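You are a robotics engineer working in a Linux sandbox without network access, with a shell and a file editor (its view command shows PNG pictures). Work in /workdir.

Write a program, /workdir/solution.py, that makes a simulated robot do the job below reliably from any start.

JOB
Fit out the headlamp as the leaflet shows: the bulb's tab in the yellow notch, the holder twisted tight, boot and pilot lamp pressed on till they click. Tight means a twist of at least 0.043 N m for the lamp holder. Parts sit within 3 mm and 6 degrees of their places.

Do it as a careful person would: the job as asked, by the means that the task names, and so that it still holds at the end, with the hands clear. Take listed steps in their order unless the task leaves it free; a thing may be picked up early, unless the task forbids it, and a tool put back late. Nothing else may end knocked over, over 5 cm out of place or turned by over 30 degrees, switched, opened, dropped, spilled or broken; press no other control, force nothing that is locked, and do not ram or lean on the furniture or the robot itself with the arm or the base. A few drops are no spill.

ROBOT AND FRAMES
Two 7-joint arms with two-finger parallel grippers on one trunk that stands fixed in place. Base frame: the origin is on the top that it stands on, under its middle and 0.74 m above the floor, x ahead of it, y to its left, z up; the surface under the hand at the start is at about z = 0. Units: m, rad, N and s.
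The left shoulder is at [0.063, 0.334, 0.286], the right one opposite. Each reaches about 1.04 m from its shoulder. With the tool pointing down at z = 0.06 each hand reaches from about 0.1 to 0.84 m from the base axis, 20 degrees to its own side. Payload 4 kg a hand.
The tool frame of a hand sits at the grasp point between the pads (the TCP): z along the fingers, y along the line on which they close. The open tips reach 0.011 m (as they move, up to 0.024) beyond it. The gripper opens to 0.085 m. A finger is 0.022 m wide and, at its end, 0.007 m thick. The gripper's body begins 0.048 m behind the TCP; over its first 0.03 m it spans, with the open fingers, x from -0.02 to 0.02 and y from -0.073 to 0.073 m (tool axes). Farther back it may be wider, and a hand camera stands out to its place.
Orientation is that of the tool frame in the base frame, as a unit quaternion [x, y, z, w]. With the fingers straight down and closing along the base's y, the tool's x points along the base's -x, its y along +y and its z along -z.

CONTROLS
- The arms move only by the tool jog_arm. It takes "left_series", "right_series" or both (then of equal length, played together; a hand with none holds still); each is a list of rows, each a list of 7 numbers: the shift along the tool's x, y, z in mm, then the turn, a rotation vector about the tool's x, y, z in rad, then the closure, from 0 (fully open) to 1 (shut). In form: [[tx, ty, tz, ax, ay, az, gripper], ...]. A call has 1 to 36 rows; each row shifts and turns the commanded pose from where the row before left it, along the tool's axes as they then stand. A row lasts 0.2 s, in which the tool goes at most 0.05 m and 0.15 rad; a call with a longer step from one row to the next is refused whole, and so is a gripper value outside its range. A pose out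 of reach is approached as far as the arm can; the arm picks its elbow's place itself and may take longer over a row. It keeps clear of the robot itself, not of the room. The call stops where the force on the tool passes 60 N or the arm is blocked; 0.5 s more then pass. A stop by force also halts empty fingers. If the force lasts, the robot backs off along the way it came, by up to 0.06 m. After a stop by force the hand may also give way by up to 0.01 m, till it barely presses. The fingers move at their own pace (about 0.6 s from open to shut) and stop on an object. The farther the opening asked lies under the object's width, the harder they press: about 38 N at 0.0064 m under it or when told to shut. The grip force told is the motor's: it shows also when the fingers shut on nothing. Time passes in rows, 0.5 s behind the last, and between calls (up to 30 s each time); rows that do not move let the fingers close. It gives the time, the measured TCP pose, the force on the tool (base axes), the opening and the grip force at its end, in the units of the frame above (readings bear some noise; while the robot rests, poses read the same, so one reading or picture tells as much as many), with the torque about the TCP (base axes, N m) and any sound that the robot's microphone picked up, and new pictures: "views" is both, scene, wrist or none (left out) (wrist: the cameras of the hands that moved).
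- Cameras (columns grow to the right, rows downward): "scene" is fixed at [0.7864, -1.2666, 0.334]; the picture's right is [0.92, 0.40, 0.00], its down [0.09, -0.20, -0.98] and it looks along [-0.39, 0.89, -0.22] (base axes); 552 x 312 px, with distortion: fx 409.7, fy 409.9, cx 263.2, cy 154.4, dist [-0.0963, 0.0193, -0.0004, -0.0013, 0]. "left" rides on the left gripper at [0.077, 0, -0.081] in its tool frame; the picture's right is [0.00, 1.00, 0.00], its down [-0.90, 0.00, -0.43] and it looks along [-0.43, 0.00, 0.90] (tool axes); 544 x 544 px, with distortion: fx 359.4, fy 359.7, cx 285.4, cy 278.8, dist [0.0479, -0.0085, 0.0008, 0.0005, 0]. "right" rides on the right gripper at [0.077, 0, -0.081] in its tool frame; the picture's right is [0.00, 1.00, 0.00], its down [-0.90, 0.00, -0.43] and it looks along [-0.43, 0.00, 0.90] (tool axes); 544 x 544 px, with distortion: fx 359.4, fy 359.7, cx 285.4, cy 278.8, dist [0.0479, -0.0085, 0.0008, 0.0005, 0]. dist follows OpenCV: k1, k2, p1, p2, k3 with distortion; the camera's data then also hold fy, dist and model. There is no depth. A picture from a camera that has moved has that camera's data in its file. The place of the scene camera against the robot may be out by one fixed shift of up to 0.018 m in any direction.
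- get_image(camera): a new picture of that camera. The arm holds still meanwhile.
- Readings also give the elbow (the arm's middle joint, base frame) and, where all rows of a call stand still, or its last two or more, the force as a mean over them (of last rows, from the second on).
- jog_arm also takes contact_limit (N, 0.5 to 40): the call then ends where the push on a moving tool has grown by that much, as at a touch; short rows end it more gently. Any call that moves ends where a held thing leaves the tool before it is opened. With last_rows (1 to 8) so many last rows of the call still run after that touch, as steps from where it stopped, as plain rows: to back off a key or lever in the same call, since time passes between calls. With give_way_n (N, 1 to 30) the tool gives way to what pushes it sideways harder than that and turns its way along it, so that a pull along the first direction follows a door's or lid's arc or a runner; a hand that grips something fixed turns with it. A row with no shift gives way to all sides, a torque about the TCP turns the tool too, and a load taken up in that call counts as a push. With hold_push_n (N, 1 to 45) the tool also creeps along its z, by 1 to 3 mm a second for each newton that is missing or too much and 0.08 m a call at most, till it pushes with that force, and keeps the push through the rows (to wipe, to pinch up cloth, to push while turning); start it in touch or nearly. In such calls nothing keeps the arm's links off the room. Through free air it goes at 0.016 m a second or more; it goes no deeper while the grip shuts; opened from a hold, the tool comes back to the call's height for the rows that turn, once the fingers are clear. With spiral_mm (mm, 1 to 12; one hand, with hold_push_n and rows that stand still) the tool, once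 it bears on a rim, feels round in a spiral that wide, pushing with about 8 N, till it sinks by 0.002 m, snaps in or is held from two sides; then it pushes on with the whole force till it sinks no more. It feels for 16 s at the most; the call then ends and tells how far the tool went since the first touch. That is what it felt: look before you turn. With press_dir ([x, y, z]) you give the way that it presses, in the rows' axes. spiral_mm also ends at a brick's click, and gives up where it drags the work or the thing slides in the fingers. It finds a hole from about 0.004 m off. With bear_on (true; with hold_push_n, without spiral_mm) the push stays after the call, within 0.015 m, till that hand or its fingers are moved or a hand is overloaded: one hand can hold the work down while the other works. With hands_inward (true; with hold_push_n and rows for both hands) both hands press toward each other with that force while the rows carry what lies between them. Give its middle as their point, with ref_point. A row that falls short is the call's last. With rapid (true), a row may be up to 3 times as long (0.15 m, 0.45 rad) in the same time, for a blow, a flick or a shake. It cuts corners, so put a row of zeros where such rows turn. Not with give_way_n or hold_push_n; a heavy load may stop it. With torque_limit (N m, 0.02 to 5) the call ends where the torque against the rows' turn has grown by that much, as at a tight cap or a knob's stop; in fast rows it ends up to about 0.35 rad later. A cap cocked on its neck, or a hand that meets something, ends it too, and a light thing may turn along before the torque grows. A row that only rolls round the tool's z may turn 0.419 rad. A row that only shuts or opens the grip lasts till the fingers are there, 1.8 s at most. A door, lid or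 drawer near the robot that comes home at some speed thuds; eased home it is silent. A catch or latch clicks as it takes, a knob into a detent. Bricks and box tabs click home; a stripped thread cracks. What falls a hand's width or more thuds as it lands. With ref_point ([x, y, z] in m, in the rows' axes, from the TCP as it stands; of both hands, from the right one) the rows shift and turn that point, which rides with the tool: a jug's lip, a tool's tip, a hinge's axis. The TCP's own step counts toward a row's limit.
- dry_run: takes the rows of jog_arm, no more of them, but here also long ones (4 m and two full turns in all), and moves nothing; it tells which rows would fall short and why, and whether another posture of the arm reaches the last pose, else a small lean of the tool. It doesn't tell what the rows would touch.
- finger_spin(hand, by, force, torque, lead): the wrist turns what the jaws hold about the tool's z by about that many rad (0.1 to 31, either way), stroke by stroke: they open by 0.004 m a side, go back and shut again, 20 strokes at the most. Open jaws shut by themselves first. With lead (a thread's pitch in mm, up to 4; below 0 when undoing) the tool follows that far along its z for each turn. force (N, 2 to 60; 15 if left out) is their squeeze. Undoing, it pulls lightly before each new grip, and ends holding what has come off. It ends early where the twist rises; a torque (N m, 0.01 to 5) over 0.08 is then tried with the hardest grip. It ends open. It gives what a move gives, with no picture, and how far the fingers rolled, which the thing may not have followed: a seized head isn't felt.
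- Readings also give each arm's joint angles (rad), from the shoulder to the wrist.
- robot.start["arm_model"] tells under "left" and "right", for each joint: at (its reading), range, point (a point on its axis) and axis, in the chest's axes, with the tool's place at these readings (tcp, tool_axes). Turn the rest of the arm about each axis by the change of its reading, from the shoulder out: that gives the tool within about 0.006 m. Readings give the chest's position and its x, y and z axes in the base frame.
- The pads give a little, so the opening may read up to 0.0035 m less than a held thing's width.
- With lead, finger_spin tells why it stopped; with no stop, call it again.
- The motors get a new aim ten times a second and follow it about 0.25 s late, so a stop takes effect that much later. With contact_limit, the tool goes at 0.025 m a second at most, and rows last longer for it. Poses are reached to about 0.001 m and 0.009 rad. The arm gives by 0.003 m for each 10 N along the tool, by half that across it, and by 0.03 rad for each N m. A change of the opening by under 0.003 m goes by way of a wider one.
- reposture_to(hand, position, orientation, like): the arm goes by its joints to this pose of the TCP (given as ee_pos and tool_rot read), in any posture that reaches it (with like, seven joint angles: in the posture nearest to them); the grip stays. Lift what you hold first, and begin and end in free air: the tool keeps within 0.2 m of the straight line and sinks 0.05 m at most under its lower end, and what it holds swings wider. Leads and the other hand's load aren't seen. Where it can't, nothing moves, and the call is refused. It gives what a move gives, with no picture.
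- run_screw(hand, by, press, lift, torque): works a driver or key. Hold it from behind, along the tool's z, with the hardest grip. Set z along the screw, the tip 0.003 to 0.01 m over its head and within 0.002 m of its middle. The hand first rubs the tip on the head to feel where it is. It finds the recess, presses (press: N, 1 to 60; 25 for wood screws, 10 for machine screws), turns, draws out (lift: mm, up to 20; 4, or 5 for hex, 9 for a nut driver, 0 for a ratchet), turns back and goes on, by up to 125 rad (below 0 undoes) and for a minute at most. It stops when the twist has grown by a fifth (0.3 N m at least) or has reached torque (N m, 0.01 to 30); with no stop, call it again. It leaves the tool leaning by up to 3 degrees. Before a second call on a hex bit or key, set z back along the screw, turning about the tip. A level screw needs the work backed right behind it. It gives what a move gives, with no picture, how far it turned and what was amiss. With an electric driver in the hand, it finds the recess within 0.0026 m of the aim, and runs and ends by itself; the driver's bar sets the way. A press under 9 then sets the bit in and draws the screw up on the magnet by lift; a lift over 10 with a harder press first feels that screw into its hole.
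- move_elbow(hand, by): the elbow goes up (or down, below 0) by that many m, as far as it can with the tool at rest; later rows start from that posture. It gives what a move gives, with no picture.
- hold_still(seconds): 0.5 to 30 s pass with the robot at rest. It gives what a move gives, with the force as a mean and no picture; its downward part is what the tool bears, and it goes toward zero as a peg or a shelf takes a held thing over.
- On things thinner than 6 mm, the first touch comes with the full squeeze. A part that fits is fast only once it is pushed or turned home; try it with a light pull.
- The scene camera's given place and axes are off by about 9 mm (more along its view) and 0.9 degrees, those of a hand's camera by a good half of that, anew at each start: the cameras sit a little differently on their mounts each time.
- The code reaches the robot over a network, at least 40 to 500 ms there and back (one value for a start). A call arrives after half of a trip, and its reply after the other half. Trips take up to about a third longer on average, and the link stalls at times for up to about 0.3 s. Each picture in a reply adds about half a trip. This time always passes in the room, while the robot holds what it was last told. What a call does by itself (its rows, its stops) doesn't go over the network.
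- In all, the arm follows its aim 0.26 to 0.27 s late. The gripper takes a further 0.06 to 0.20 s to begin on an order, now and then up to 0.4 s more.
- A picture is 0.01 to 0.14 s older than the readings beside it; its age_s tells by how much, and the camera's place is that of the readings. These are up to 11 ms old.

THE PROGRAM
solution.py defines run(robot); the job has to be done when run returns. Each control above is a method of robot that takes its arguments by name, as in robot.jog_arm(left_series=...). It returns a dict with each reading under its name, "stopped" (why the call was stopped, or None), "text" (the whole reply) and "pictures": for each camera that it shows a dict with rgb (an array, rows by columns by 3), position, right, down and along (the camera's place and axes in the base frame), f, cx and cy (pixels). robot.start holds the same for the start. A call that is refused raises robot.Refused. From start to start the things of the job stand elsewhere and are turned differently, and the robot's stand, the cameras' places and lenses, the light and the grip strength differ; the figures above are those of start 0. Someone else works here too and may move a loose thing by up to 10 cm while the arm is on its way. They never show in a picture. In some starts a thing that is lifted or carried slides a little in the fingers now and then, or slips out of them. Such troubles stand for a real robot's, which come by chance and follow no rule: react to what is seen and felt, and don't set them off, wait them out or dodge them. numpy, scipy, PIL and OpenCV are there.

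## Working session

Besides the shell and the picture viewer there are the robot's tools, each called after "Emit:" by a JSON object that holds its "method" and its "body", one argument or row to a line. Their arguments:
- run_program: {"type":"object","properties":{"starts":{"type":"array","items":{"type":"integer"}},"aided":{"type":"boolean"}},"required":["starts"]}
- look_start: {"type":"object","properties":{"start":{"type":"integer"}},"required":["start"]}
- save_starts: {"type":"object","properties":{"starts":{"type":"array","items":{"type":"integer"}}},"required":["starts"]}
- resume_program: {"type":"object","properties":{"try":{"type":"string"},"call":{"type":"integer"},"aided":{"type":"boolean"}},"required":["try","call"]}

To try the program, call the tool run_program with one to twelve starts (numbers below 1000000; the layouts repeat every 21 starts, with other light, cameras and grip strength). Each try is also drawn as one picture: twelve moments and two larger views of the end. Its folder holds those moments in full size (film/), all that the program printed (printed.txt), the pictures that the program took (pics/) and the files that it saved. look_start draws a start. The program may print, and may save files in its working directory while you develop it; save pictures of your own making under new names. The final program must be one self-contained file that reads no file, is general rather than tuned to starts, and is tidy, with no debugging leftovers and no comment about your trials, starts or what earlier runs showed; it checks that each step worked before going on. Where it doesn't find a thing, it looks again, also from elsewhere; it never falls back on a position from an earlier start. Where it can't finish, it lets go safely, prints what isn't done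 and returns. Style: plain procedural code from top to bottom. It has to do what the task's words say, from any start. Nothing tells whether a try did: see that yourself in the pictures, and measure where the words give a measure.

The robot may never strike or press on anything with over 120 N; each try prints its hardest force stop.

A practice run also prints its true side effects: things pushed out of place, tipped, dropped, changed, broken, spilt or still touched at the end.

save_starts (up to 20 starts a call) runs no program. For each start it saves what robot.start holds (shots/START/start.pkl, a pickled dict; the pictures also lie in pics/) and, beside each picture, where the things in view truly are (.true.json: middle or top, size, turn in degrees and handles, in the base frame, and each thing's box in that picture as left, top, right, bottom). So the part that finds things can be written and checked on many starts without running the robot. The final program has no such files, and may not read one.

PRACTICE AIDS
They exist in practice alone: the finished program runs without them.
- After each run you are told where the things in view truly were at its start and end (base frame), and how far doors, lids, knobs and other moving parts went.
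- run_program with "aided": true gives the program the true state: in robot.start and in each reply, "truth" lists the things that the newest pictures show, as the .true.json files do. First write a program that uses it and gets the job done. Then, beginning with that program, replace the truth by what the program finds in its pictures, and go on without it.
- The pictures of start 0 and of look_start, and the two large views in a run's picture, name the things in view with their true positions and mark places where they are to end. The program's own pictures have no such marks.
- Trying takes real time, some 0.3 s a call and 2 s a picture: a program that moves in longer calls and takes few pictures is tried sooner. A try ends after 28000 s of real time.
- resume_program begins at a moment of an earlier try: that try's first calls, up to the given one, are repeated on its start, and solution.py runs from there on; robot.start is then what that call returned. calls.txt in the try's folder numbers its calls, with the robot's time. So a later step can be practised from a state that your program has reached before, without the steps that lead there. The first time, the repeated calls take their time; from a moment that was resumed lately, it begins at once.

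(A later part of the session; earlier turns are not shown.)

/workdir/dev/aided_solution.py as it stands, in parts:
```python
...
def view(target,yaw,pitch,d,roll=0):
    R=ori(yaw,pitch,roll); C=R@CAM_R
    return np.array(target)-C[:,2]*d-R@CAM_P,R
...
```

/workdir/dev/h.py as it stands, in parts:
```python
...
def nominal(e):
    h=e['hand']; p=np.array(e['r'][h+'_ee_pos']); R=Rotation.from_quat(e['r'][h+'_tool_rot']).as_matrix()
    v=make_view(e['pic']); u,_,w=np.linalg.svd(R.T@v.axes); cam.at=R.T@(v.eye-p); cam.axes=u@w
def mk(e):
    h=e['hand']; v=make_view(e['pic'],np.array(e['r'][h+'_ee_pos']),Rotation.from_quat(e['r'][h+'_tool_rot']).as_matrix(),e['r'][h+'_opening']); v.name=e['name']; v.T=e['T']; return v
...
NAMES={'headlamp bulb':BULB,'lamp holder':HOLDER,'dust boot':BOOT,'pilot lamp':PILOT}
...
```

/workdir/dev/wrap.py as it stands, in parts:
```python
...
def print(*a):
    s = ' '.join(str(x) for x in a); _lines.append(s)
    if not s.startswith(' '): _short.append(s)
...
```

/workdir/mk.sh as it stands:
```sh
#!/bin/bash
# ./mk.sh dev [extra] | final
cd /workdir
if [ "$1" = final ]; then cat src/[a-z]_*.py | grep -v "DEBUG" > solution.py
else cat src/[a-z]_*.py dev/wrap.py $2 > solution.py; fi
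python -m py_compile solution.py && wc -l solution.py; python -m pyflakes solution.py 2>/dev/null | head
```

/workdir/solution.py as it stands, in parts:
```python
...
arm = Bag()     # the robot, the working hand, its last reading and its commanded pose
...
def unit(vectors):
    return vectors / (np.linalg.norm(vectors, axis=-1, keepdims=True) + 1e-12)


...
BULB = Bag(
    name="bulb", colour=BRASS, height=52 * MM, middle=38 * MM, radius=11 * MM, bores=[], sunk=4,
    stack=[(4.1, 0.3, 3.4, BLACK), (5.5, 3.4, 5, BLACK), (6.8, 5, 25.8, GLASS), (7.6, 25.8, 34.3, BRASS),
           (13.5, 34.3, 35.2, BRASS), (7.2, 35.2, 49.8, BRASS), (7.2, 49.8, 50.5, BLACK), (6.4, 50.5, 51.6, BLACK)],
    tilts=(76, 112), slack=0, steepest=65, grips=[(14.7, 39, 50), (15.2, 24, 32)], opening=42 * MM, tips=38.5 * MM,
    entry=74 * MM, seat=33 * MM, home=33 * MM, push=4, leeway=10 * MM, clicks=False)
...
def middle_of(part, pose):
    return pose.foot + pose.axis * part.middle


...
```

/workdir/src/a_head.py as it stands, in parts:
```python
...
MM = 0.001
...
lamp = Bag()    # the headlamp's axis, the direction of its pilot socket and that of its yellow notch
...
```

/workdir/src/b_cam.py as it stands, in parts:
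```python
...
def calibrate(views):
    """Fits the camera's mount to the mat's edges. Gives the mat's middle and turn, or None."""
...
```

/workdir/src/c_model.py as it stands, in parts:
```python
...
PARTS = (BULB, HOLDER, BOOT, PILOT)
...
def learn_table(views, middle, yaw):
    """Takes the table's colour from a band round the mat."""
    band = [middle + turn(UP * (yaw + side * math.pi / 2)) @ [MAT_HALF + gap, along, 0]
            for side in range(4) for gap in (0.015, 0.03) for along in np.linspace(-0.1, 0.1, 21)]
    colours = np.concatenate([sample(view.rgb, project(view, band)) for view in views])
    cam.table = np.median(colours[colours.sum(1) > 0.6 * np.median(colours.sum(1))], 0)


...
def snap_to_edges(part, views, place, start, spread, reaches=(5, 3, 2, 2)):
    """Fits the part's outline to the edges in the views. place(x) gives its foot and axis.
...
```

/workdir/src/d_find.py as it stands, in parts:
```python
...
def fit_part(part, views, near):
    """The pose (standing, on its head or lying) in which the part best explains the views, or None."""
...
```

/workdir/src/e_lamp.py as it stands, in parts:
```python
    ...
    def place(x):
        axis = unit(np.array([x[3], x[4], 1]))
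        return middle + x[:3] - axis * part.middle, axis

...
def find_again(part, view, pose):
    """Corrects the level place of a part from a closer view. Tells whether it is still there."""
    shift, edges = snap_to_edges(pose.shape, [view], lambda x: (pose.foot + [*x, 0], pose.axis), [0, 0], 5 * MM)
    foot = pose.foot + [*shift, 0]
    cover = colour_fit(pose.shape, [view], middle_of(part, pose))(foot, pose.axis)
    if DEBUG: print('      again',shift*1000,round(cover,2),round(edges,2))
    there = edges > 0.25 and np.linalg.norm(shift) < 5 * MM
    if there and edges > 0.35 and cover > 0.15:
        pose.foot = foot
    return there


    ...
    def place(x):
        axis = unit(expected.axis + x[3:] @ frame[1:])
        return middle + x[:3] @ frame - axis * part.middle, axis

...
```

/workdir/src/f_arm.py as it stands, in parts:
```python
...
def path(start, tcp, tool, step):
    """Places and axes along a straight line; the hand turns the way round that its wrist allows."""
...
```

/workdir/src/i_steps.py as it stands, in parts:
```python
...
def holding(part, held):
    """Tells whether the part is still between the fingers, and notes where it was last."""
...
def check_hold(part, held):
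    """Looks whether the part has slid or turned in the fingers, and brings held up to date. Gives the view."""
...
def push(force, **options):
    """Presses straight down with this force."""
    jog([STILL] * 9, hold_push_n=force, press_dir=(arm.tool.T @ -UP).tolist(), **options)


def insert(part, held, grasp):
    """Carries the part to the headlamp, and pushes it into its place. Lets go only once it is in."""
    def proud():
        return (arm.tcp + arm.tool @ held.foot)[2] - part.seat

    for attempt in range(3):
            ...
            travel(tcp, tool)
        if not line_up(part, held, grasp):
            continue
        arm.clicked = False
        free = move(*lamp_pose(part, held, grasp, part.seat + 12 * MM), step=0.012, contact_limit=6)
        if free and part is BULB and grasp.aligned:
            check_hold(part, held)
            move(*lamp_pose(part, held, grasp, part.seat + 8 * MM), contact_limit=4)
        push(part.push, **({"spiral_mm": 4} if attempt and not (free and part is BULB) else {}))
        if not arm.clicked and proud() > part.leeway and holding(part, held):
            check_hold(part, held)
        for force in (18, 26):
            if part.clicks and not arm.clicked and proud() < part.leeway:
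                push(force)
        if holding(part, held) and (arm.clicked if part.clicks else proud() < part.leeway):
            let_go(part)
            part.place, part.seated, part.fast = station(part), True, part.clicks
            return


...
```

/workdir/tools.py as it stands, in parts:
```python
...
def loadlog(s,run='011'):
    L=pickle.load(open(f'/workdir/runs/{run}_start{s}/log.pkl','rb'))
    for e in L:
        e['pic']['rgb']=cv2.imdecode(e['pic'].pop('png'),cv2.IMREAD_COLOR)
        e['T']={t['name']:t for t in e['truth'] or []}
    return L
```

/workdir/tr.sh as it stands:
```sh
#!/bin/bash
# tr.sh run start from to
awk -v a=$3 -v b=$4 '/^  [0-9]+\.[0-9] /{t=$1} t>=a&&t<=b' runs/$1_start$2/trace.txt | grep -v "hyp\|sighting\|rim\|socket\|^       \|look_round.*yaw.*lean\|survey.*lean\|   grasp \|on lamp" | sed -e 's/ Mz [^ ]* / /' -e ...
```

```bash
cd /workdir; ./tr.sh 016 103 96 217 210 | grep -v "^  look\|lamp True" | tail -90
```

```text
      fit bulb [ 441.5  -416.69    1.29] [-0.  0.  1.] 2.31
      tab [ 2. -2.]
t96 bulb at [ 442. -417.    1.] tilt 0 q2.3
      home? bulb [-35.04  87.78 -31.71] 0.0 False -124
 grasp cost 0.1 lean 0->0 lamp
  104.2 travel<pick<fit 15  [ 442.7 -415.7  159.9] yaw -260 lean 0 F [-0.5, 0.5, -0.1] op 0.0424 
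  105.5 pick<fit 2  [ 439.  -416.   107.8] yaw -260 lean 0 F [0.7, -0.2, -0.5] op 0.0424 
      again [-0.19  0.6 ] 1.01 0.87
  108.4 pick<fit 4 {cl: 4} [ 441.3 -417.4   64.1] yaw -260 lean 0 F [-0.9, -0.4, -0.8] op 0.0424 
      again [-0.21  0.52] 1.21 0.86
  109.8 pick<fit 1 {cl: 4} [ 441.4 -415.1   64.4] yaw -260 lean 0 F [-0.3, -0.2, -0.4] op 0.0424 
  111.1 fingers<pick<fit 1  [ 441.4 -415.2   64.5] yaw -260 lean 0 F [-0.2, -0.5, 0.1] op 0.0146 
  112.4 rise<travel<insert 3  [ 444.  -416.2  158.7] yaw -260 lean 0 F [-0.3, -0.2, -0.3] op 0.0146 
   miss [ 2.6 -1.  -1.3]
  116.4 travel<insert<insert 16  [ 473.8 -504.6  162.3] yaw -136 lean -0 F [-0.2, -0.5, -0.1] op 0.0146 
   miss [-2.5  0.1  2.3]
   held [ 0.6  0.  62.4] slant -0.1 turn -22.9
  119.9 line_up<insert<insert 3  [ 475.8 -504.8  136.5] yaw -115 lean 0 F [-0.6, -0.1, -0.6] op 0.0146 
   held [ 8.2  0.  62.8] slant 10.7 turn -21.9
  122.9 line_up<insert<insert 2  [ 479.1 -500.7  138.2] yaw -116 lean -11 F [-0.2, -0.6, 0.5] op 0.0146 
   held [ 7.4  0.1 62.8] slant 9.8 turn -23.2
  126.5 insert<insert<fit 3 {cl: 6} [ 479.  -500.5  107.5] yaw -115 lean -9 F [0.0, 1.8, 0.0] op 0.0146 
   held [ 8.   0.1 62.6] slant 10.6 turn -23.2
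  129.5 insert<insert<fit 1 {cl: 4} [ 478.8 -499.1  104.6] yaw -115 lean -11 F [0.9, 1.8, 0.6] op 0.0146 
  132.0 push<insert<insert 9 {hp: 4} [ 478.4 -501.    97.8] yaw -115 lean -11 F [0.3, -0.1, 2.5] op 0.0146 
  133.1 fingers<let_go<insert 1  [ 478.3 -500.1   96.8] yaw -115 lean -11 F [0.4, 0.5, -0.5] op 0.042 
  134.2 rise<let_go<insert 2  [ 481.2 -499.2  159.7] yaw -115 lean -11 F [-0.2, -0.7, -0.2] op 0.042 
   miss [ 2.9  0.9 -0.3]
   miss [-3.  -0.7 -0.6]
      tab [ 2. -2.]
t140 bulb lamp [ 477. -505.   33.] tilt 1 q2.2
      home? bulb [ 0.27  0.12 -0.1 ] 0.6 False 5
 grasp cost 0.0 lean 0->0 lamp
  144.9 travel<pick<fit 7  [ 476.6 -503.9  160.4] yaw -200 lean 0 F [-0.2, -0.1, -0.5] op 0.042 
  145.8 pick<fit 1  [ 475.3 -503.   140.5] yaw -200 lean -0 F [-0.2, -0.2, 0.5] op 0.042 
      again [-0.27  0.58] 1.02 0.75
  148.7 pick<fit 4 {cl: 4} [ 476.7 -504.3   95.9] yaw -200 lean -0 F [-0.3, -0.2, -0.1] op 0.042 
      again [ 0.03 -0.34] 1.03 0.87
  150.4 fingers<pick<fit 1  [ 476.9 -504.3   96.4] yaw -200 lean 0 F [-0.2, -0.1, 0.9] op 0.0148 
  151.8 rise<travel<insert 2  [ 476.1 -506.9  161.6] yaw -200 lean 0 F [-0.6, -0.8, 0.3] op 0.0148 
   miss [-0.8 -2.6  1.6]
  152.7 travel<insert<insert 1  [ 478.4 -503.2  160. ] yaw -205 lean -0 F [0.0, -0.8, -0.6] op 0.0148 
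   held [ 6.8  0.1 64.6] slant 11.0 turn 69.6
  156.1 line_up<insert<insert 2  [ 482.5 -506.3  136.7] yaw -208 lean -11 F [0.2, -0.1, -0.1] op 0.0148 
   held [ 6.   0.1 64.6] slant 10.0 turn 74.5
  158.8 line_up<insert<insert 1  [ 480.9 -507.1  137.9] yaw -212 lean -10 F [0.1, 0.4, -0.2] op 0.0148 
   held [ 5.4  0.1 64.8] slant 9.3 turn 74.4
  161.7 line_up<insert<insert 1  [ 480.6 -506.8  139. ] yaw -212 lean -9 F [-0.1, -1.0, -0.5] op 0.0148 
   held [ 5.   0.1 64.8] slant 8.9 turn 73.3
  164.4 line_up<insert<insert 1  [ 481.  -507.   138.9] yaw -211 lean -9 F [0.0, -0.1, -0.2] op 0.0148 
   held [ 4.8  0.1 64.9] slant 8.7 turn 74.2
  168.1 insert<insert<fit 3 {cl: 6} [ 481.8 -507.4  108.6] yaw -212 lean -9 F [0.7, 0.4, 0.7] op 0.0148 
   held [ 5.5  0.1 64.9] slant 9.8 turn 71.8
  170.8 insert<insert<fit 1 {cl: 4} [ 481.6 -507.3  106.1] yaw -210 lean -10 F [2.2, -1.7, 0.5] op 0.0148 
  173.2 push<insert<insert 9 {hp: 4} [ 481.3 -507.1   97.6] yaw -210 lean -10 F [-0.1, -0.2, 1.9] op 0.0148 
  174.5 fingers<let_go<insert 1  [ 481.3 -507.1   97.5] yaw -210 lean -10 F [0.3, 0.3, -0.3] op 0.0414 
  175.6 rise<let_go<insert 2  [ 483.  -505.5  159.1] yaw -210 lean -10 F [0.5, 0.0, -0.9] op 0.0414 
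      tab [ 1.71 -2.  ]
t181 bulb lamp [ 477. -505.   32.] tilt 0 q2.2
      home? bulb [ 0.12 -0.29 -0.57] 0.4 False -5
 grasp cost 0.0 lean 0->0 lamp
  186.4 travel<pick<fit 8  [ 475.4 -505.3  160.4] yaw -210 lean 0 F [0.3, 0.1, -0.6] op 0.0414 
  187.3 pick<fit 1  [ 476.4 -504.3  142.2] yaw -210 lean 0 F [0.2, -1.4, -0.3] op 0.0414 
      again [-0.11  0.22] 1.03 0.75
  190.2 pick<fit 4 {cl: 4} [ 477.2 -505.4   94.7] yaw -210 lean 0 F [0.1, 0.1, 0.5] op 0.0414 
      again [-0.2   0.18] 1.09 0.82
  192.1 fingers<pick<fit 1  [ 477.4 -505.4   95. ] yaw -210 lean 0 F [-0.7, -0.1, 0.6] op 0.0152 
  193.2 rise<travel<insert 2  [ 478.  -508.4  157.9] yaw -210 lean -0 F [-0.5, 0.1, 0.5] op 0.0148 
   miss [ 0.6 -3.  -2.1]
  194.1 travel<insert<insert 1  [ 478.7 -504.3  159.9] yaw -205 lean -0 F [0.7, -0.1, -0.6] op 0.0148 
   held [-1.5  0.1 62.6] slant -0.4 turn 67.0
  197.1 line_up<insert<insert 1  [ 477.1 -505.4  135.3] yaw -205 lean 0 F [-0.1, 0.3, -0.5] op 0.0148 
   held [-1.3  0.1 62.5] slant -0.2 turn 66.1
  199.7 line_up<insert<insert 1  [ 477.6 -504.2  137.1] yaw -204 lean 0 F [0.4, -0.1, 0.1] op 0.0148 
   held [-1.2  0.1 62.5] slant -0.1 turn 65.8
  202.8 insert<insert<fit 3 {cl: 6} [ 475.8 -503.3  109.5] yaw -204 lean 0 F [1.8, -1.7, -0.4] op 0.0148 
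   miss [-1.9  1.7  2. ]
   held [-1.3  0.1 62.4] slant -0.3 turn 66.9
  205.1 insert<insert<fit 1 {cl: 4} [ 478.3 -504.2  102.6] yaw -205 lean -0 F [-0.1, -0.3, 1.2] op 0.0148 
  207.5 push<insert<insert 9 {hp: 4} [ 478.3 -504.9   98.1] yaw -205 lean -0 F [-1.8, -0.2, 3.8] op 0.0148 
  209.2 fingers<let_go<insert 1  [ 478.2 -505.    98.1] yaw -205 lean -0 F [-0.4, 0.4, 0.2] op 0.0418 
  210.3 rise<let_go<insert 2  [ 478.  -502.9  159.1] yaw -205 lean 0 F [0.6, 0.3, -0.1] op 0.0418 
      tab [ 2. -2.]
t216 bulb lamp [ 477. -505.   33.] tilt 0 q2.2
      home? bulb [ 0.44  0.11 -0.28] 0.2 False 0
The bulb is fitted.
```

```bash
cd /workdir; ./tr.sh 016 103 381 450 210 | tail -75
```

```text
  392.1 rise<travel<insert 2  [ 477.9 -506.7  160.7] yaw -200 lean 0 F [-0.5, -0.1, -0.2] op 0.051 
   miss [-0.2 -3.9  0.7]
  393.0 travel<insert<insert 1  [ 478.2 -503.5  159.7] yaw -200 lean 0 F [-0.5, -0.1, -0.9] op 0.051 
  look 81 see_lamp<insert TRUE [0.484, -0.503, 0.158] yaw -54.0 tilt 30 foot 0.133
   lamp True [ 474.7 -513.9    0. ] -50.2
  look 82 check_hold<insert TRUE [0.484, -0.503, 0.158] yaw -54.0 tilt 30 foot 0.133
   held [-0.7  0.  28.1] slant -0.2 turn None
  396.0 line_up<insert<insert 1  [ 475.3 -512.5  131.2] yaw -200 lean 0 F [-0.7, 0.4, -0.4] op 0.051 
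  look 83 check_hold<line_up TRUE [0.481, -0.512, 0.129] yaw -54.0 tilt 30 foot 0.104
   held [-0.8  0.1 25.2] slant -0.6 turn None
   lamp True [ 474.7 -513.9    0. ] -50.4
  398.4 line_up<insert<insert 1  [ 475.6 -512.3  128.2] yaw -200 lean 1 F [0.5, -0.3, -0.4] op 0.051 
  look 84 check_hold<line_up TRUE [0.481, -0.512, 0.126] yaw -54.0 tilt 29 foot 0.101
   held [-0.7  0.4 21.4] slant -1.1 turn None
   lamp True [ 474.9 -513.7    0. ] -50.3
  400.8 line_up<insert<insert 1  [ 474.9 -512.2  124. ] yaw -200 lean 1 F [0.2, 0.3, -1.0] op 0.051 
  look 85 check_hold<line_up TRUE [0.481, -0.512, 0.122] yaw -54.0 tilt 29 foot 0.097
   held [-0.4  0.4 21.2] slant -0.4 turn None
   lamp True [ 474.8 -513.7    0. ] -50.3
  403.4 line_up<insert<insert 1  [ 475.1 -512.4  124.5] yaw -200 lean 1 F [-1.1, 0.2, 0.9] op 0.051 
  look 86 check_hold<line_up TRUE [0.481, -0.512, 0.122] yaw -54.0 tilt 29 foot 0.097
   held [-0.4  0.4 21.2] slant -0.3 turn None
   lamp True [ 474.8 -513.9    0. ] -50.4
  405.8 line_up<insert<insert 1  [ 475.2 -513.1  124.6] yaw -200 lean 0 F [-0.5, -0.4, -0.6] op 0.051 
  look 87 check_hold<line_up TRUE [0.481, -0.513, 0.122] yaw -54.0 tilt 30 foot 0.097
   held [-0.5  0.3 21.2] slant -0.9 turn None
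   lamp True [ 475.1 -513.8    0. ] -50.6
  409.6 insert<insert<fit 4 {cl: 6} [ 475.  -512.6   99.3] yaw -200 lean 0 F [0.1, 0.2, 0.5] op 0.051 [' 4 (right hand): the force on the tool changed by as much as was asked; the commanded pose now l']
   miss [-0.4  0.8 11.1]
  412.1 push<insert<insert 9 {hp: 12} [ 475.2 -512.9   99.1] yaw -200 lean 1 F [-4.6, 1.8, 12.9] op 0.051 
  look 88 check_hold<insert TRUE [0.481, -0.513, 0.097] yaw -54.0 tilt 29 foot 0.072
   held [ 0.9  0.2 20.7] slant 4.8 turn None
  414.5 rise<travel<insert 2  [ 474.8 -513.5  154.3] yaw -200 lean 1 F [0.1, 0.0, -0.1] op 0.051 
   miss [-0.4 -0.6 -5.7]
  415.4 travel<insert<insert 1  [ 476.2 -512.9  159.8] yaw -200 lean -5 F [0.1, 0.1, 0.6] op 0.051 
  look 89 see_lamp<insert TRUE [0.482, -0.513, 0.158] yaw -54.0 tilt 32 foot 0.13
   lamp True [ 475.1 -514.     0. ] -50.2
  look 90 check_hold<insert TRUE [0.481, -0.513, 0.158] yaw -54.0 tilt 32 foot 0.13
   held [ 2.2 -0.1 19.9] slant 10.1 turn None
  417.8 line_up<insert<insert 1  [ 477.6 -513.7  122.8] yaw -200 lean -10 F [0.1, -0.2, -0.2] op 0.051 
  look 91 check_hold<line_up TRUE [0.482, -0.513, 0.119] yaw -54.0 tilt 36 foot 0.09
   held [ 2.2 -0.2 19.8] slant 10.0 turn None
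   lamp True [ 475.4 -514.3    0. ] -50.5
  420.1 line_up<insert<insert 1  [ 476.8 -515.1  123.7] yaw -200 lean -10 F [-0.1, 0.4, 1.1] op 0.051 
  look 92 check_hold<line_up TRUE [0.482, -0.514, 0.121] yaw -54.0 tilt 36 foot 0.091
   held [ 2.2 -0.3 19.8] slant 10.2 turn None
   lamp True [ 475.3 -514.3    0. ] -50.4
  423.6 insert<insert<fit 4 {cl: 6} [ 477.1 -513.   101.5] yaw -200 lean -10 F [-0.9, -0.6, -0.9] op 0.051 [' 4 (right hand): the force on the tool changed by as much as was asked; the commanded pose now l']
   miss [ 0.6  1.9 14.6]
  429.1 push<insert<insert 9 {hp: 12, 'spiral_mm': 4} [ 480.8 -511.4   90.1] yaw -200 lean -10 F [0.2, 2.5, 1.1] op 0.051 ['the right tool went since the first touch: [0.0037, 0.0023, -0.011]', ' 9 (right hand)
t429 STOP  9 (right hand): it sank and bears again, or is held from two side
spiral ['the right tool went since the first touch: [0.0037, 0.0023, -0.011]', ' 9 (right hand): it sank and bears again, or is held from two sides; the commanded pose is now t']
  look 93 check_hold<insert TRUE [0.486, -0.511, 0.087] yaw -55.0 tilt 35 foot 0.058
   held [ 2.2 -0.2 19.4] slant 10.3 turn None
  431.7 rise<travel<insert 2  [ 479.4 -512.   158.4] yaw -200 lean -10 F [0.6, 0.2, 0.4] op 0.051 
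  432.6 travel<insert<insert 1  [ 476.3 -513.7  159. ] yaw -200 lean -10 F [-0.4, -0.1, -0.6] op 0.051 
  look 94 see_lamp<insert TRUE [0.481, -0.513, 0.156] yaw -54.0 tilt 36 foot 0.127
   lamp True [ 475. -514.    0.] -50.3
  look 95 check_hold<insert TRUE [0.481, -0.513, 0.156] yaw -54.0 tilt 36 foot 0.127
   held [ 2.2 -0.3 19.5] slant 10.5 turn None
  435.5 line_up<insert<insert 1  [ 475.2 -517.   121.5] yaw -200 lean -10 F [0.2, -0.4, -0.3] op 0.051 
  look 96 check_hold<line_up TRUE [0.48, -0.517, 0.118] yaw -54.0 tilt 36 foot 0.089
   held [ 2.2 -0.3 19.4] slant 10.6 turn None
   lamp True [ 475.3 -514.     0. ] -50.5
  437.9 line_up<insert<insert 1  [ 476.4 -514.9  122.7] yaw -200 lean -10 F [-0.3, 0.1, 0.1] op 0.051 
  look 97 check_hold<line_up TRUE [0.481, -0.514, 0.12] yaw -54.0 tilt 36 foot 0.09
   held [ 2.2 -0.3 19.5] slant 10.8 turn None
   lamp True [ 475.1 -514.2    0. ] -50.5
  441.3 insert<insert<fit 4 {cl: 6} [ 477.4 -513.8  101.7] yaw -200 lean -11 F [-0.3, -0.3, 0.2] op 0.051 [' 4 (right hand): the force on the tool changed by as much as was asked; the commanded pose now l']
   miss [ 1.   1.2 15.2]
  447.5 push<insert<insert 9 {hp: 12, 'spiral_mm': 4} [ 480.1 -511.5   89.5] yaw -200 lean -11 F [0.4, 1.1, 1.3] op 0.051 ['the right tool went since the first touch: [0.0026, 0.0023, -0.0118]', ' 9 (right hand
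t448 STOP  9 (right hand): it sank and bears again, or is held from two side
spiral ['the right tool went since the first touch: [0.0026, 0.0023, -0.0118]', ' 9 (right hand): it sank and bears again, or is held from two sides; the commanded pose is now t']
  look 98 check_hold<insert TRUE [0.485, -0.511, 0.087] yaw -54.0 tilt 33 foot 0.059
   held [ 2.3 -0.4 19. ] slant 10.9 turn None
```

```bash
cd /workdir; ./tr.sh 016 105 350 410 210 | tail -60; echo ....; ./tr.sh 016 104 394 427 210 | tail -30
```

```text
  355.2 travel<pick<fit 4  [ 338.9 -195.5  161.1] yaw -190 lean -8 F [0.0, 0.7, -0.3] op 0.0558 
  356.3 pick<fit 2  [ 338.1 -195.3   85.2] yaw -190 lean -8 F [-0.3, -0.2, 0.5] op 0.0558 
  look 63 pick<fit TRUE [0.338, -0.196, 0.02] yaw 62.0 tilt 0 foot 0.0
      again [0.14 0.48] 0.88 0.88
  359.4 pick<fit 4 {cl: 4} [ 338.1 -194.9   38.8] yaw -190 lean -8 F [0.9, 0.1, 0.2] op 0.0558 
  look 64 pick<fit TRUE [0.338, -0.196, 0.02] yaw 62.0 tilt 0 foot 0.0
      again [0.12 0.49] 1.02 0.71
  361.4 fingers<pick<fit 1  [ 337.7 -195.    38.7] yaw -190 lean -8 F [0.5, 0.3, -0.9] op 0.0265 
  363.0 rise<travel<insert 4  [ 338.  -195.4  160.2] yaw -190 lean -8 F [-1.1, 0.3, -0.6] op 0.0265 
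  365.7 travel<insert<insert 10  [ 477.5 -501.   159.9] yaw -118 lean -8 F [0.4, -0.2, -0.5] op 0.0265 
  look 65 see_lamp<insert TRUE [0.477, -0.501, 0.141] yaw 135.0 tilt 0 foot 0.121
   lamp True [ 479.3 -500.6    0. ] -48.1
  look 66 check_hold<insert TRUE [0.477, -0.5, 0.141] yaw 135.0 tilt 0 foot 0.121
   held [ 5.9 -0.6 38.2] slant 8.0 turn -17.2
  368.6 line_up<insert<insert 1  [ 478.1 -502.   129.4] yaw -120 lean -8 F [-0.1, 0.5, 0.2] op 0.0265 
  look 67 check_hold<line_up TRUE [0.478, -0.501, 0.11] yaw 133.0 tilt 0 foot 0.09
   held [ 6.1 -0.7 38. ] slant 8.0 turn -17.4
   lamp True [ 479.  -501.4    0. ] -48.5
  371.0 line_up<insert<insert 1  [ 478.9 -502.7  128. ] yaw -120 lean -8 F [0.8, 0.1, -0.2] op 0.0265 
  look 68 check_hold<line_up TRUE [0.479, -0.502, 0.109] yaw 132.0 tilt 0 foot 0.089
   held [ 6.1 -0.8 37.8] slant 7.8 turn -17.8
   lamp True [ 478.6 -501.1    0. ] -48.4
  373.9 insert<insert<fit 2 {cl: 6} [ 480.3 -501.6  112. ] yaw -120 lean -8 F [-0.5, 0.0, -0.8] op 0.0265 
  376.4 push<insert<insert 9 {hp: 7} [ 480.4 -502.   108.4] yaw -120 lean -8 F [-1.6, -0.4, 6.6] op 0.0265 
  look 69 check_hold<insert TRUE [0.481, -0.501, 0.089] yaw 133.0 tilt 0 foot 0.07
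   held [ 6.3 -0.8 37.7] slant 7.9 turn -18.3
  379.2 rise<travel<insert 2  [ 479.  -501.4  157.7] yaw -120 lean -8 F [0.6, -0.9, 0.8] op 0.0265 
  380.2 travel<insert<insert 1  [ 478.6 -502.5  157.9] yaw -119 lean -8 F [-0.1, -0.3, -0.5] op 0.0265 
  look 70 see_lamp<insert TRUE [0.479, -0.502, 0.139] yaw 134.0 tilt 0 foot 0.119
   lamp True [ 478.3 -501.     0. ] -48.2
  look 71 check_hold<insert TRUE [0.479, -0.502, 0.139] yaw 134.0 tilt 0 foot 0.119
   held [ 6.3 -0.7 37.5] slant 7.8 turn -17.8
  382.9 line_up<insert<insert 1  [ 478.6 -501.9  125.6] yaw -119 lean -8 F [0.5, 0.5, -0.8] op 0.0265 
  look 72 check_hold<line_up TRUE [0.479, -0.501, 0.106] yaw 134.0 tilt 0 foot 0.086
   held [ 6.5 -0.8 37.4] slant 7.9 turn -18.8
   lamp True [ 477.9 -500.9    0. ] -48.7
  385.7 insert<insert<fit 2 {cl: 6} [ 478.4 -502.3  111.1] yaw -119 lean -8 F [0.1, 0.3, -0.1] op 0.0265 
  399.7 push<insert<insert 9 {hp: 7, 'spiral_mm': 4} [ 486.9 -496.4  100.4] yaw -119 lean -8 F [-2.9, 1.8, 6.8] op 0.0265 ['the right tool went since the first touch: [0.0082, 0.0056, -0.0003]']
spiral ['the right tool went since the first touch: [0.0082, 0.0056, -0.0003]']
  401.7 fingers<let_go<insert 1  [ 486.8 -496.4  100.3] yaw -119 lean -8 F [-0.4, 0.4, 0.3] op 0.0566 
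  402.9 rise<let_go<insert 2  [ 486.5 -496.3  158.9] yaw -119 lean -8 F [-1.4, 0.3, 0.0] op 0.0566 
  look 73 look_round<search_lamp TRUE [0.487, -0.496, 0.082] yaw 134.0 tilt 0 foot 0.062
  look 74 look_round<search_lamp TRUE [0.487, -0.496, 0.082] yaw 134.0 tilt 0 foot 0.062
   lamp True [ 487.5 -495.4    0. ] -50.5
      red [ 0.04  0.68 -0.2 ]
t409 lamp h lamp [ 488. -495.   63.] tilt 1 q1.9
      home? lamp holder [-0.12 -0.02  3.8 ] 0.6 False 4
....
  396.6 travel<pick<tighten 7  [ 481.  -509.7  160.2] yaw -98 lean 0 F [0.3, 0.2, 0.3] op 0.0566 
  397.5 pick<tighten<fit 1  [ 480.8 -510.2  145. ] yaw -98 lean 0 F [-0.4, 1.0, -0.2] op 0.0566 
  look 78 pick<tighten TRUE [0.48, -0.51, 0.082] yaw 134.0 tilt 0 foot 0.062
      again [-1.48 -1.31] 0.82 0.95
  400.3 pick<tighten<fit 4 {cl: 4} [ 479.8 -511.6   98.7] yaw -98 lean 0 F [-0.1, -1.0, -0.5] op 0.0566 
  look 79 pick<tighten TRUE [0.48, -0.51, 0.082] yaw 134.0 tilt 0 foot 0.062
      again [-0.15  0.17] 1.01 0.74
  401.9 fingers<pick<tighten 1  [ 480.1 -511.6   99.2] yaw -98 lean 0 F [0.4, 0.4, 0.6] op 0.027 
  407.2 tighten<fit 16 {hp: 7, 'torque_limit': 0.25} [ 481.9 -512.7   96.7] yaw -259 lean 0 F [2.8, 1.4, 6.9] op 0.0264 
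  413.8 tighten<fit 20 {hp: 7, 'torque_limit': 0.07} [ 481.9 -513.1   96.3] yaw 78 lean 0 F [-0.5, -0.6, 0.2] op 0.0266 [' 18 (right hand): the torque grew by the amount asked; the commanded pose is now the mea
  415.4 tighten<fit 5 {hp: 7} [ 482.  -513.1   96.3] yaw 77 lean 0 F [-2.3, 0.1, 6.2] op 0.0266 
  416.4 tighten<fit 20 {hp: 7, 'torque_limit': 0.07} [ 482.  -513.3   96.3] yaw 77 lean 0 F [-0.3, -0.2, 0.7] op 0.0266 [' 2 (right hand): the torque grew by the amount asked; the commanded pose is now the meas
  418.0 tighten<fit 5 {hp: 7} [ 482.  -513.3   96.3] yaw 76 lean 0 F [-0.9, 0.1, 5.6] op 0.0266 
  419.7 fingers<let_go<tighten 1  [ 482.  -513.3   96.2] yaw 76 lean 0 F [0.1, 0.0, 0.5] op 0.0558 
  420.9 rise<let_go<tighten 2  [ 483.2 -515.3  154.6] yaw 76 lean 0 F [0.1, 0.0, -0.9] op 0.0558 
   miss [ 1.2 -2.  -5.4]
  look 80 look_round<search_lamp TRUE [0.482, -0.514, 0.079] yaw -51.0 tilt 0 foot 0.059
  look 81 look_round<search_lamp TRUE [0.482, -0.514, 0.079] yaw -51.0 tilt 0 foot 0.059
   lamp True [ 482.3 -514.1    0. ] -49.3
      red [ 0.61 -0.44  0.11]
t426 lamp h lamp [ 482. -514.   58.] tilt 0 q2.1
      home? lamp holder [ 0.08  0.19 -0.58] 0.3 True 179
The lamp holder is fitted.
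```

```bash
cd /workdir; cat dev/h.py; cat dev/replay.py | head -60
```

```text
import os; os.environ['OMP_NUM_THREADS']=os.environ['OPENBLAS_NUM_THREADS']='1'
import sys,glob,time; sys.path.insert(0,'/workdir')
from tools import *
for f in sorted(glob.glob('/workdir/src/[a-z]_*.py')): exec(compile(open(f).read(),f,'exec'))
np.set_printoptions(suppress=True,precision=2,linewidth=220)
ALL=(2,3,4,7,8,10,11,12,13,15,16,20)
def nominal(e):
    h=e['hand']; p=np.array(e['r'][h+'_ee_pos']); R=Rotation.from_quat(e['r'][h+'_tool_rot']).as_matrix()
    v=make_view(e['pic']); u,_,w=np.linalg.svd(R.T@v.axes); cam.at=R.T@(v.eye-p); cam.axes=u@w
def mk(e):
    h=e['hand']; v=make_view(e['pic'],np.array(e['r'][h+'_ee_pos']),Rotation.from_quat(e['r'][h+'_tool_rot']).as_matrix(),e['r'][h+'_opening']); v.name=e['name']; v.T=e['T']; return v
def prep(s,run='011'):
    L=loadlog(s,run); nominal(L[0]); V=[mk(e) for e in L[:6]]
    m=calibrate(V); V+=[mk(e) for e in L[6:]]
    if 'learn_table' in globals(): learn_table(V[:6],*m)
    return V,m
NAMES={'headlamp bulb':BULB,'lamp holder':HOLDER,'dust boot':BOOT,'pilot lamp':PILOT}
def prep(s,run='011'):
    L=loadlog(s,run); nominal(L[0]); V=[mk(e) for e in L[:6]]
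    m=calibrate(V)
    Z=turn([0,0,(m[1]-math.pi/4)]); cam.at,cam.axes=Z@cam.at,Z@cam.axes
    V=[mk(e) for e in L]; m=(m[0],math.pi/4)
    learn_table(V[:6],*m)
    return V,m
def tpose(t):
    y=math.radians(t['yaw']); c=np.array([*t['centre'][:2],t['foot_top_z'][0]])
    if t['name']=='headlamp bulb': c=c-0.0015*heading(y-np.pi/2)
    return c,y
def draw(part,foot,axis,v,size=300,half=0.035):
    c=foot+axis*part.height/2; u=project(v,c); d=(c-v.eye)@v.axes[:,2]; s=size/(2*half*v.lens[0,0]/d)
    im=cv2.warpAffine(v.rgb.astype(np.uint8),np.array([[s,0,size/2-s*u[0]],[0,s,size/2-s*u[1]]]),(size,size),flags=cv2.INTER_CUBIC)
    for q in outline(part,foot,axis,v)[0][::2]:
        x,y=np.round((q-u)*s+size/2).astype(int)
        if 0<=x<size and 0<=y<size: im[y,x]=(255,0,255)
    return im
"""Smoke test: plays the logged pictures of a try to solution.py in order."""
import os,sys; os.environ['OMP_NUM_THREADS']='1'; sys.path.insert(0,'/workdir')
from tools import *
from scipy.spatial.transform import Rotation as Ro
import importlib.util
s,run=int(sys.argv[1]),sys.argv[2]; L=loadlog(s,run); st=load(s%21); os.chdir('/workdir/tmp')
spec=importlib.util.spec_from_file_location('sol','/workdir/solution.py'); sol=importlib.util.module_from_spec(spec); spec.loader.exec_module(sol)
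class Robot:
    class Refused(Exception): pass
    start=st; k=0; r=dict(st); h=L[0]['hand']
    def jog_arm(self,**o):
        h=self.h; r=self.r=dict(self.r); p=np.array(r[h+'_ee_pos']); R=Ro.from_quat(r[h+'_tool_rot'])
        rows=o[h+'_series']; assert 1<=len(rows)<=36
        for row in rows:
            assert np.linalg.norm(row[:3])<=50.01 and np.linalg.norm(row[3:6])<=(0.419 if not any(row[3:5]) else 0.15),row
            p=p+R.apply(row[:3])/1000; R=R*Ro.from_rotvec(row[3:6])
        w=0.085*(1-row[6]); names=[f.name for f in __import__('traceback').extract_stack()]; r[h+'_opening']=w+0.011 if 'fingers' in names and 'pick' in names else w
        if sol.arm.load: r[h+'_opening']=sol.arm.load[1].width if w<sol.arm.load[1].width else w
        if 'hold_push_n' in o and sol.arm.load: part,held=sol.arm.load; p[2]=part.seat-R.apply(held.foot)[2]
        r.update({h+'_ee_pos':p.tolist(),h+'_tool_rot':R.as_quat().tolist(),'stopped':'torque' if o.get('torque_limit',1)<0.1 else None,'text':'heard: snap' if 'hold_push_n' in o else '',h+'_ft_torque':[0,0,0.2],'time_s':r['time_s']+0.2*len(rows)+0.5})
        return r
    def move_elbow(self,**o): return self.r
    def get_image(self,camera):
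        want=sys._getframe(2).f_code.co_name
        for k in range(self.k,len(L)):
            if L[k]['name'].split('/')[1].startswith(want): break
        else: raise self.Refused('log ended')
        if k>self.k+1 and want=='check_hold': k=self.k-1
        self.k=k+1; e=L[k]; self.r=dict(e['r']); sol.note(self.r)
        return dict(pictures={camera:dict(e['pic'])},truth=e['truth'],text='')
sol.run(Robot())
```

```bash
cd /workdir; cat > dev/t_again.py <<'E'
import sys; sys.path.insert(0,'/workdir/dev')
exec(open('/workdir/dev/h.py').read())
def prep2(s,run):
    L=loadlog(s,run); nominal(L[0]); V=[mk(e) for e in L[:6]]
    m=calibrate(V); V+=[mk(e) for e in L[6:]]; learn_table(V[:6],*m); lamp.at=m[0]; return V
INV={p.name:n for n,p in NAMES.items()}
for run,s in [a.split(':') for a in sys.argv[1:]]:
    V=prep2(int(s),run)
    for k,v in enumerate(V):
        name,what=v.name.split('/')
        if what.startswith('pick') and not V[k-1].name.split('/')[1].startswith('pick'):
            part=[p for p in PARTS if p.name==name][0]; t=v.T.get(INV[name])
            if not t or t['tilt']<40 or t['tilt']>150: continue
            j=max(i for i in range(k) if 'search_near' in V[i].name)
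            pose=fit_part(part,V[j-1:j+1],np.array(t['centre']))
            if not pose: print('none'); continue
            out=[]
            for zs in (1e-3,2,3,5):
                foot=pose.foot.copy()
                for w in V[k:k+2]:
                    if not w.name.split('/')[1].startswith('pick'): continue
                    x,e=snap_to_edges(part,[w],lambda x:(foot+x,pose.axis),[0,0,0],np.array([5,5,zs])*MM)
                    if e>0.35 and np.linalg.norm(x)<5*MM: foot=foot+x
                out.append(np.round((foot+pose.axis*part.height/2-t['centre'])*1000,1))
            print(run,s,k,name[:6],'tilt',t['tilt'],'lean %.0f'%np.degrees(np.arctan2(v.tool[2,0],-v.tool[2,2])),'first',np.round((pose.foot+pose.axis*part.height/2-t['centre'])*1000,1),*out,flush=True)
E
(python dev/t_again.py 016:101 016:104 > tmp/o1.txt &  python dev/t_again.py 016:105 013:3 013:29 015:102 015:107 015:100 > tmp/o2.txt; wait); cat tmp/o1.txt tmp/o2.txt
```

```text
none
016 101 19 bulb tilt 70 lean -37 first [-0.1  1.3 -0.6] [-1.   7.9 -0.6] [-0.1  3.7  1.3] [-0.1  3.4  1.5] [-0.   3.3  1.5]
016 101 26 bulb tilt 69 lean -36 first [-0.2  1.4 -0.1] [-1.2  7.4 -0.1] [-0.5  3.9  1.3] [-0.5  3.8  1.4] [-0.4  3.7  1.3]
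016 101 49 bulb tilt 76 lean 24 first [ 0.7  0.3 -1.1] [ 0.2  0.6 -1.1] [ 0.   0.6 -2.1] [ 0.1  0.4 -3. ] [ 0.   0.4 -3.3]
016 104 22 bulb tilt 75 lean -24 first [-0.7  0.7  0.3] [-2.1 -0.8  0.3] [-3.2  1.4  2.7] [-3.5  2.3  3.4] [-3.3  2.2  3.4]
016 104 36 bulb tilt 75 lean -24 first [0.6 0.7 2.2] [2.4 0.3 2.2] [2.2 0.5 1.9] [2.2 0.6 1.9] [2.2 0.5 1.9]
016 104 45 bulb tilt 76 lean -36 first [ 0.4 -0.5  1.9] [0.4 0.8 1.9] [-1.2 -1.1  1. ] [-1.2 -1.1  0.9] [-1.2 -1.2  0.9]
016 104 119 pilot  tilt 90 lean -0 first [-0.   0.5 -0.6] [-0.1  1.1 -0.6] [0.8 0.5 0.9] [1.  0.4 1.1] [1.  0.3 1.2]
016 104 125 pilot  tilt 90 lean -30 first [-1.   1.   0.3] [0.9 0.9 0.3] [-0.7  1.9 -0.9] [-1.  2. -1.] [-1.2  2.2 -1.2]
016 105 25 bulb tilt 75 lean -45 first [ 2.3  0.7 -0.2] [ 2.6  1.3 -0.2] [ 2.7  3.  -0.7] [ 2.7  3.  -0.7] [ 2.7  3.1 -0.7]
016 105 57 lamp h tilt 110 lean 36 first [-0.3  0.3  1.3] [-0.8 -0.7  1.3] [-0.8 -0.6  2.2] [-0.8 -0.6  2.4] [-0.8 -0.6  2.4]Traceback (most recent call last):
  File "/workdir/dev/t_again.py", line 14, in <module>
    j=max(i for i in range(k) if 'search_near' in V[i].name)
ValueError: max() iterable argument is empty
```

```bash
cd /workdir; python - <<'E'
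def sub(f, old, new):
    p='src/'+f; s=open(p).read(); assert s.count(old)==1,(f,old,s.count(old)); open(p,'w').write(s.replace(old,new))
sub('e_lamp.py','''    """Corrects the level place of a part from a closer view. Tells whether it is still there."""''','''    """Tells whether the part is still there. A view from well above it also corrects its level place."""''')
sub('e_lamp.py','''    foot = pose.foot + [*shift, 0]
''','''    foot, steepness = pose.foot + [*shift, 0], unit(view.eye - middle_of(part, pose))[2]
''')
sub('e_lamp.py','''    there = edges > 0.25 and np.linalg.norm(shift) < 5 * MM
    if there and edges > 0.35 and cover > 0.15:
''','''    there = edges > 0.25 and steepness * np.linalg.norm(shift) < 4.2 * MM
    if there and steepness > 0.7 and edges > 0.35 and cover > 0.15:
''')
sub('i_steps.py','''    def proud():
        return (arm.tcp + arm.tool @ held.foot)[2] - part.seat
''','''    def is_in():
        return arm.clicked or (arm.tcp + arm.tool @ held.foot)[2] < part.seat + part.leeway
''')
sub('i_steps.py','''        push(part.push, **({"spiral_mm": 4} if attempt and not (free and part is BULB) else {}))
        if not arm.clicked and proud() > part.leeway and holding(part, held):
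            check_hold(part, held)
        for force in (18, 26):
            if part.clicks and not arm.clicked and proud() < part.leeway:
                push(force)
        if holding(part, held) and (arm.clicked if part.clicks else proud() < part.leeway):
''','''        push(part.push)
        if not is_in() and holding(part, held):
            check_hold(part, held)
            if attempt and not is_in():
                push(part.push, spiral_mm=4)
        for force in (18, 26):
            if part.clicks and is_in() and not arm.clicked:
                push(force)
        if holding(part, held) and (arm.clicked if part.clicks else is_in()):
''')
E
./mk.sh dev; python dev/replay.py 28 013 2>&1 | tail -4; ./mk.sh final; grep -c DEBUG solution.py; grep -n '.\{121,\}' solution.py
```

```text
1522 solution.py
t198 pilot  at [ 331. -315.   -1.] tilt 0 q2.4
t232 pilot  lamp [ 509. -537.   44.] tilt 1 q2.2
The pilot lamp is fitted. 
t 232.29999999999998 cpu 42 pics 52
1438 solution.py
0
```

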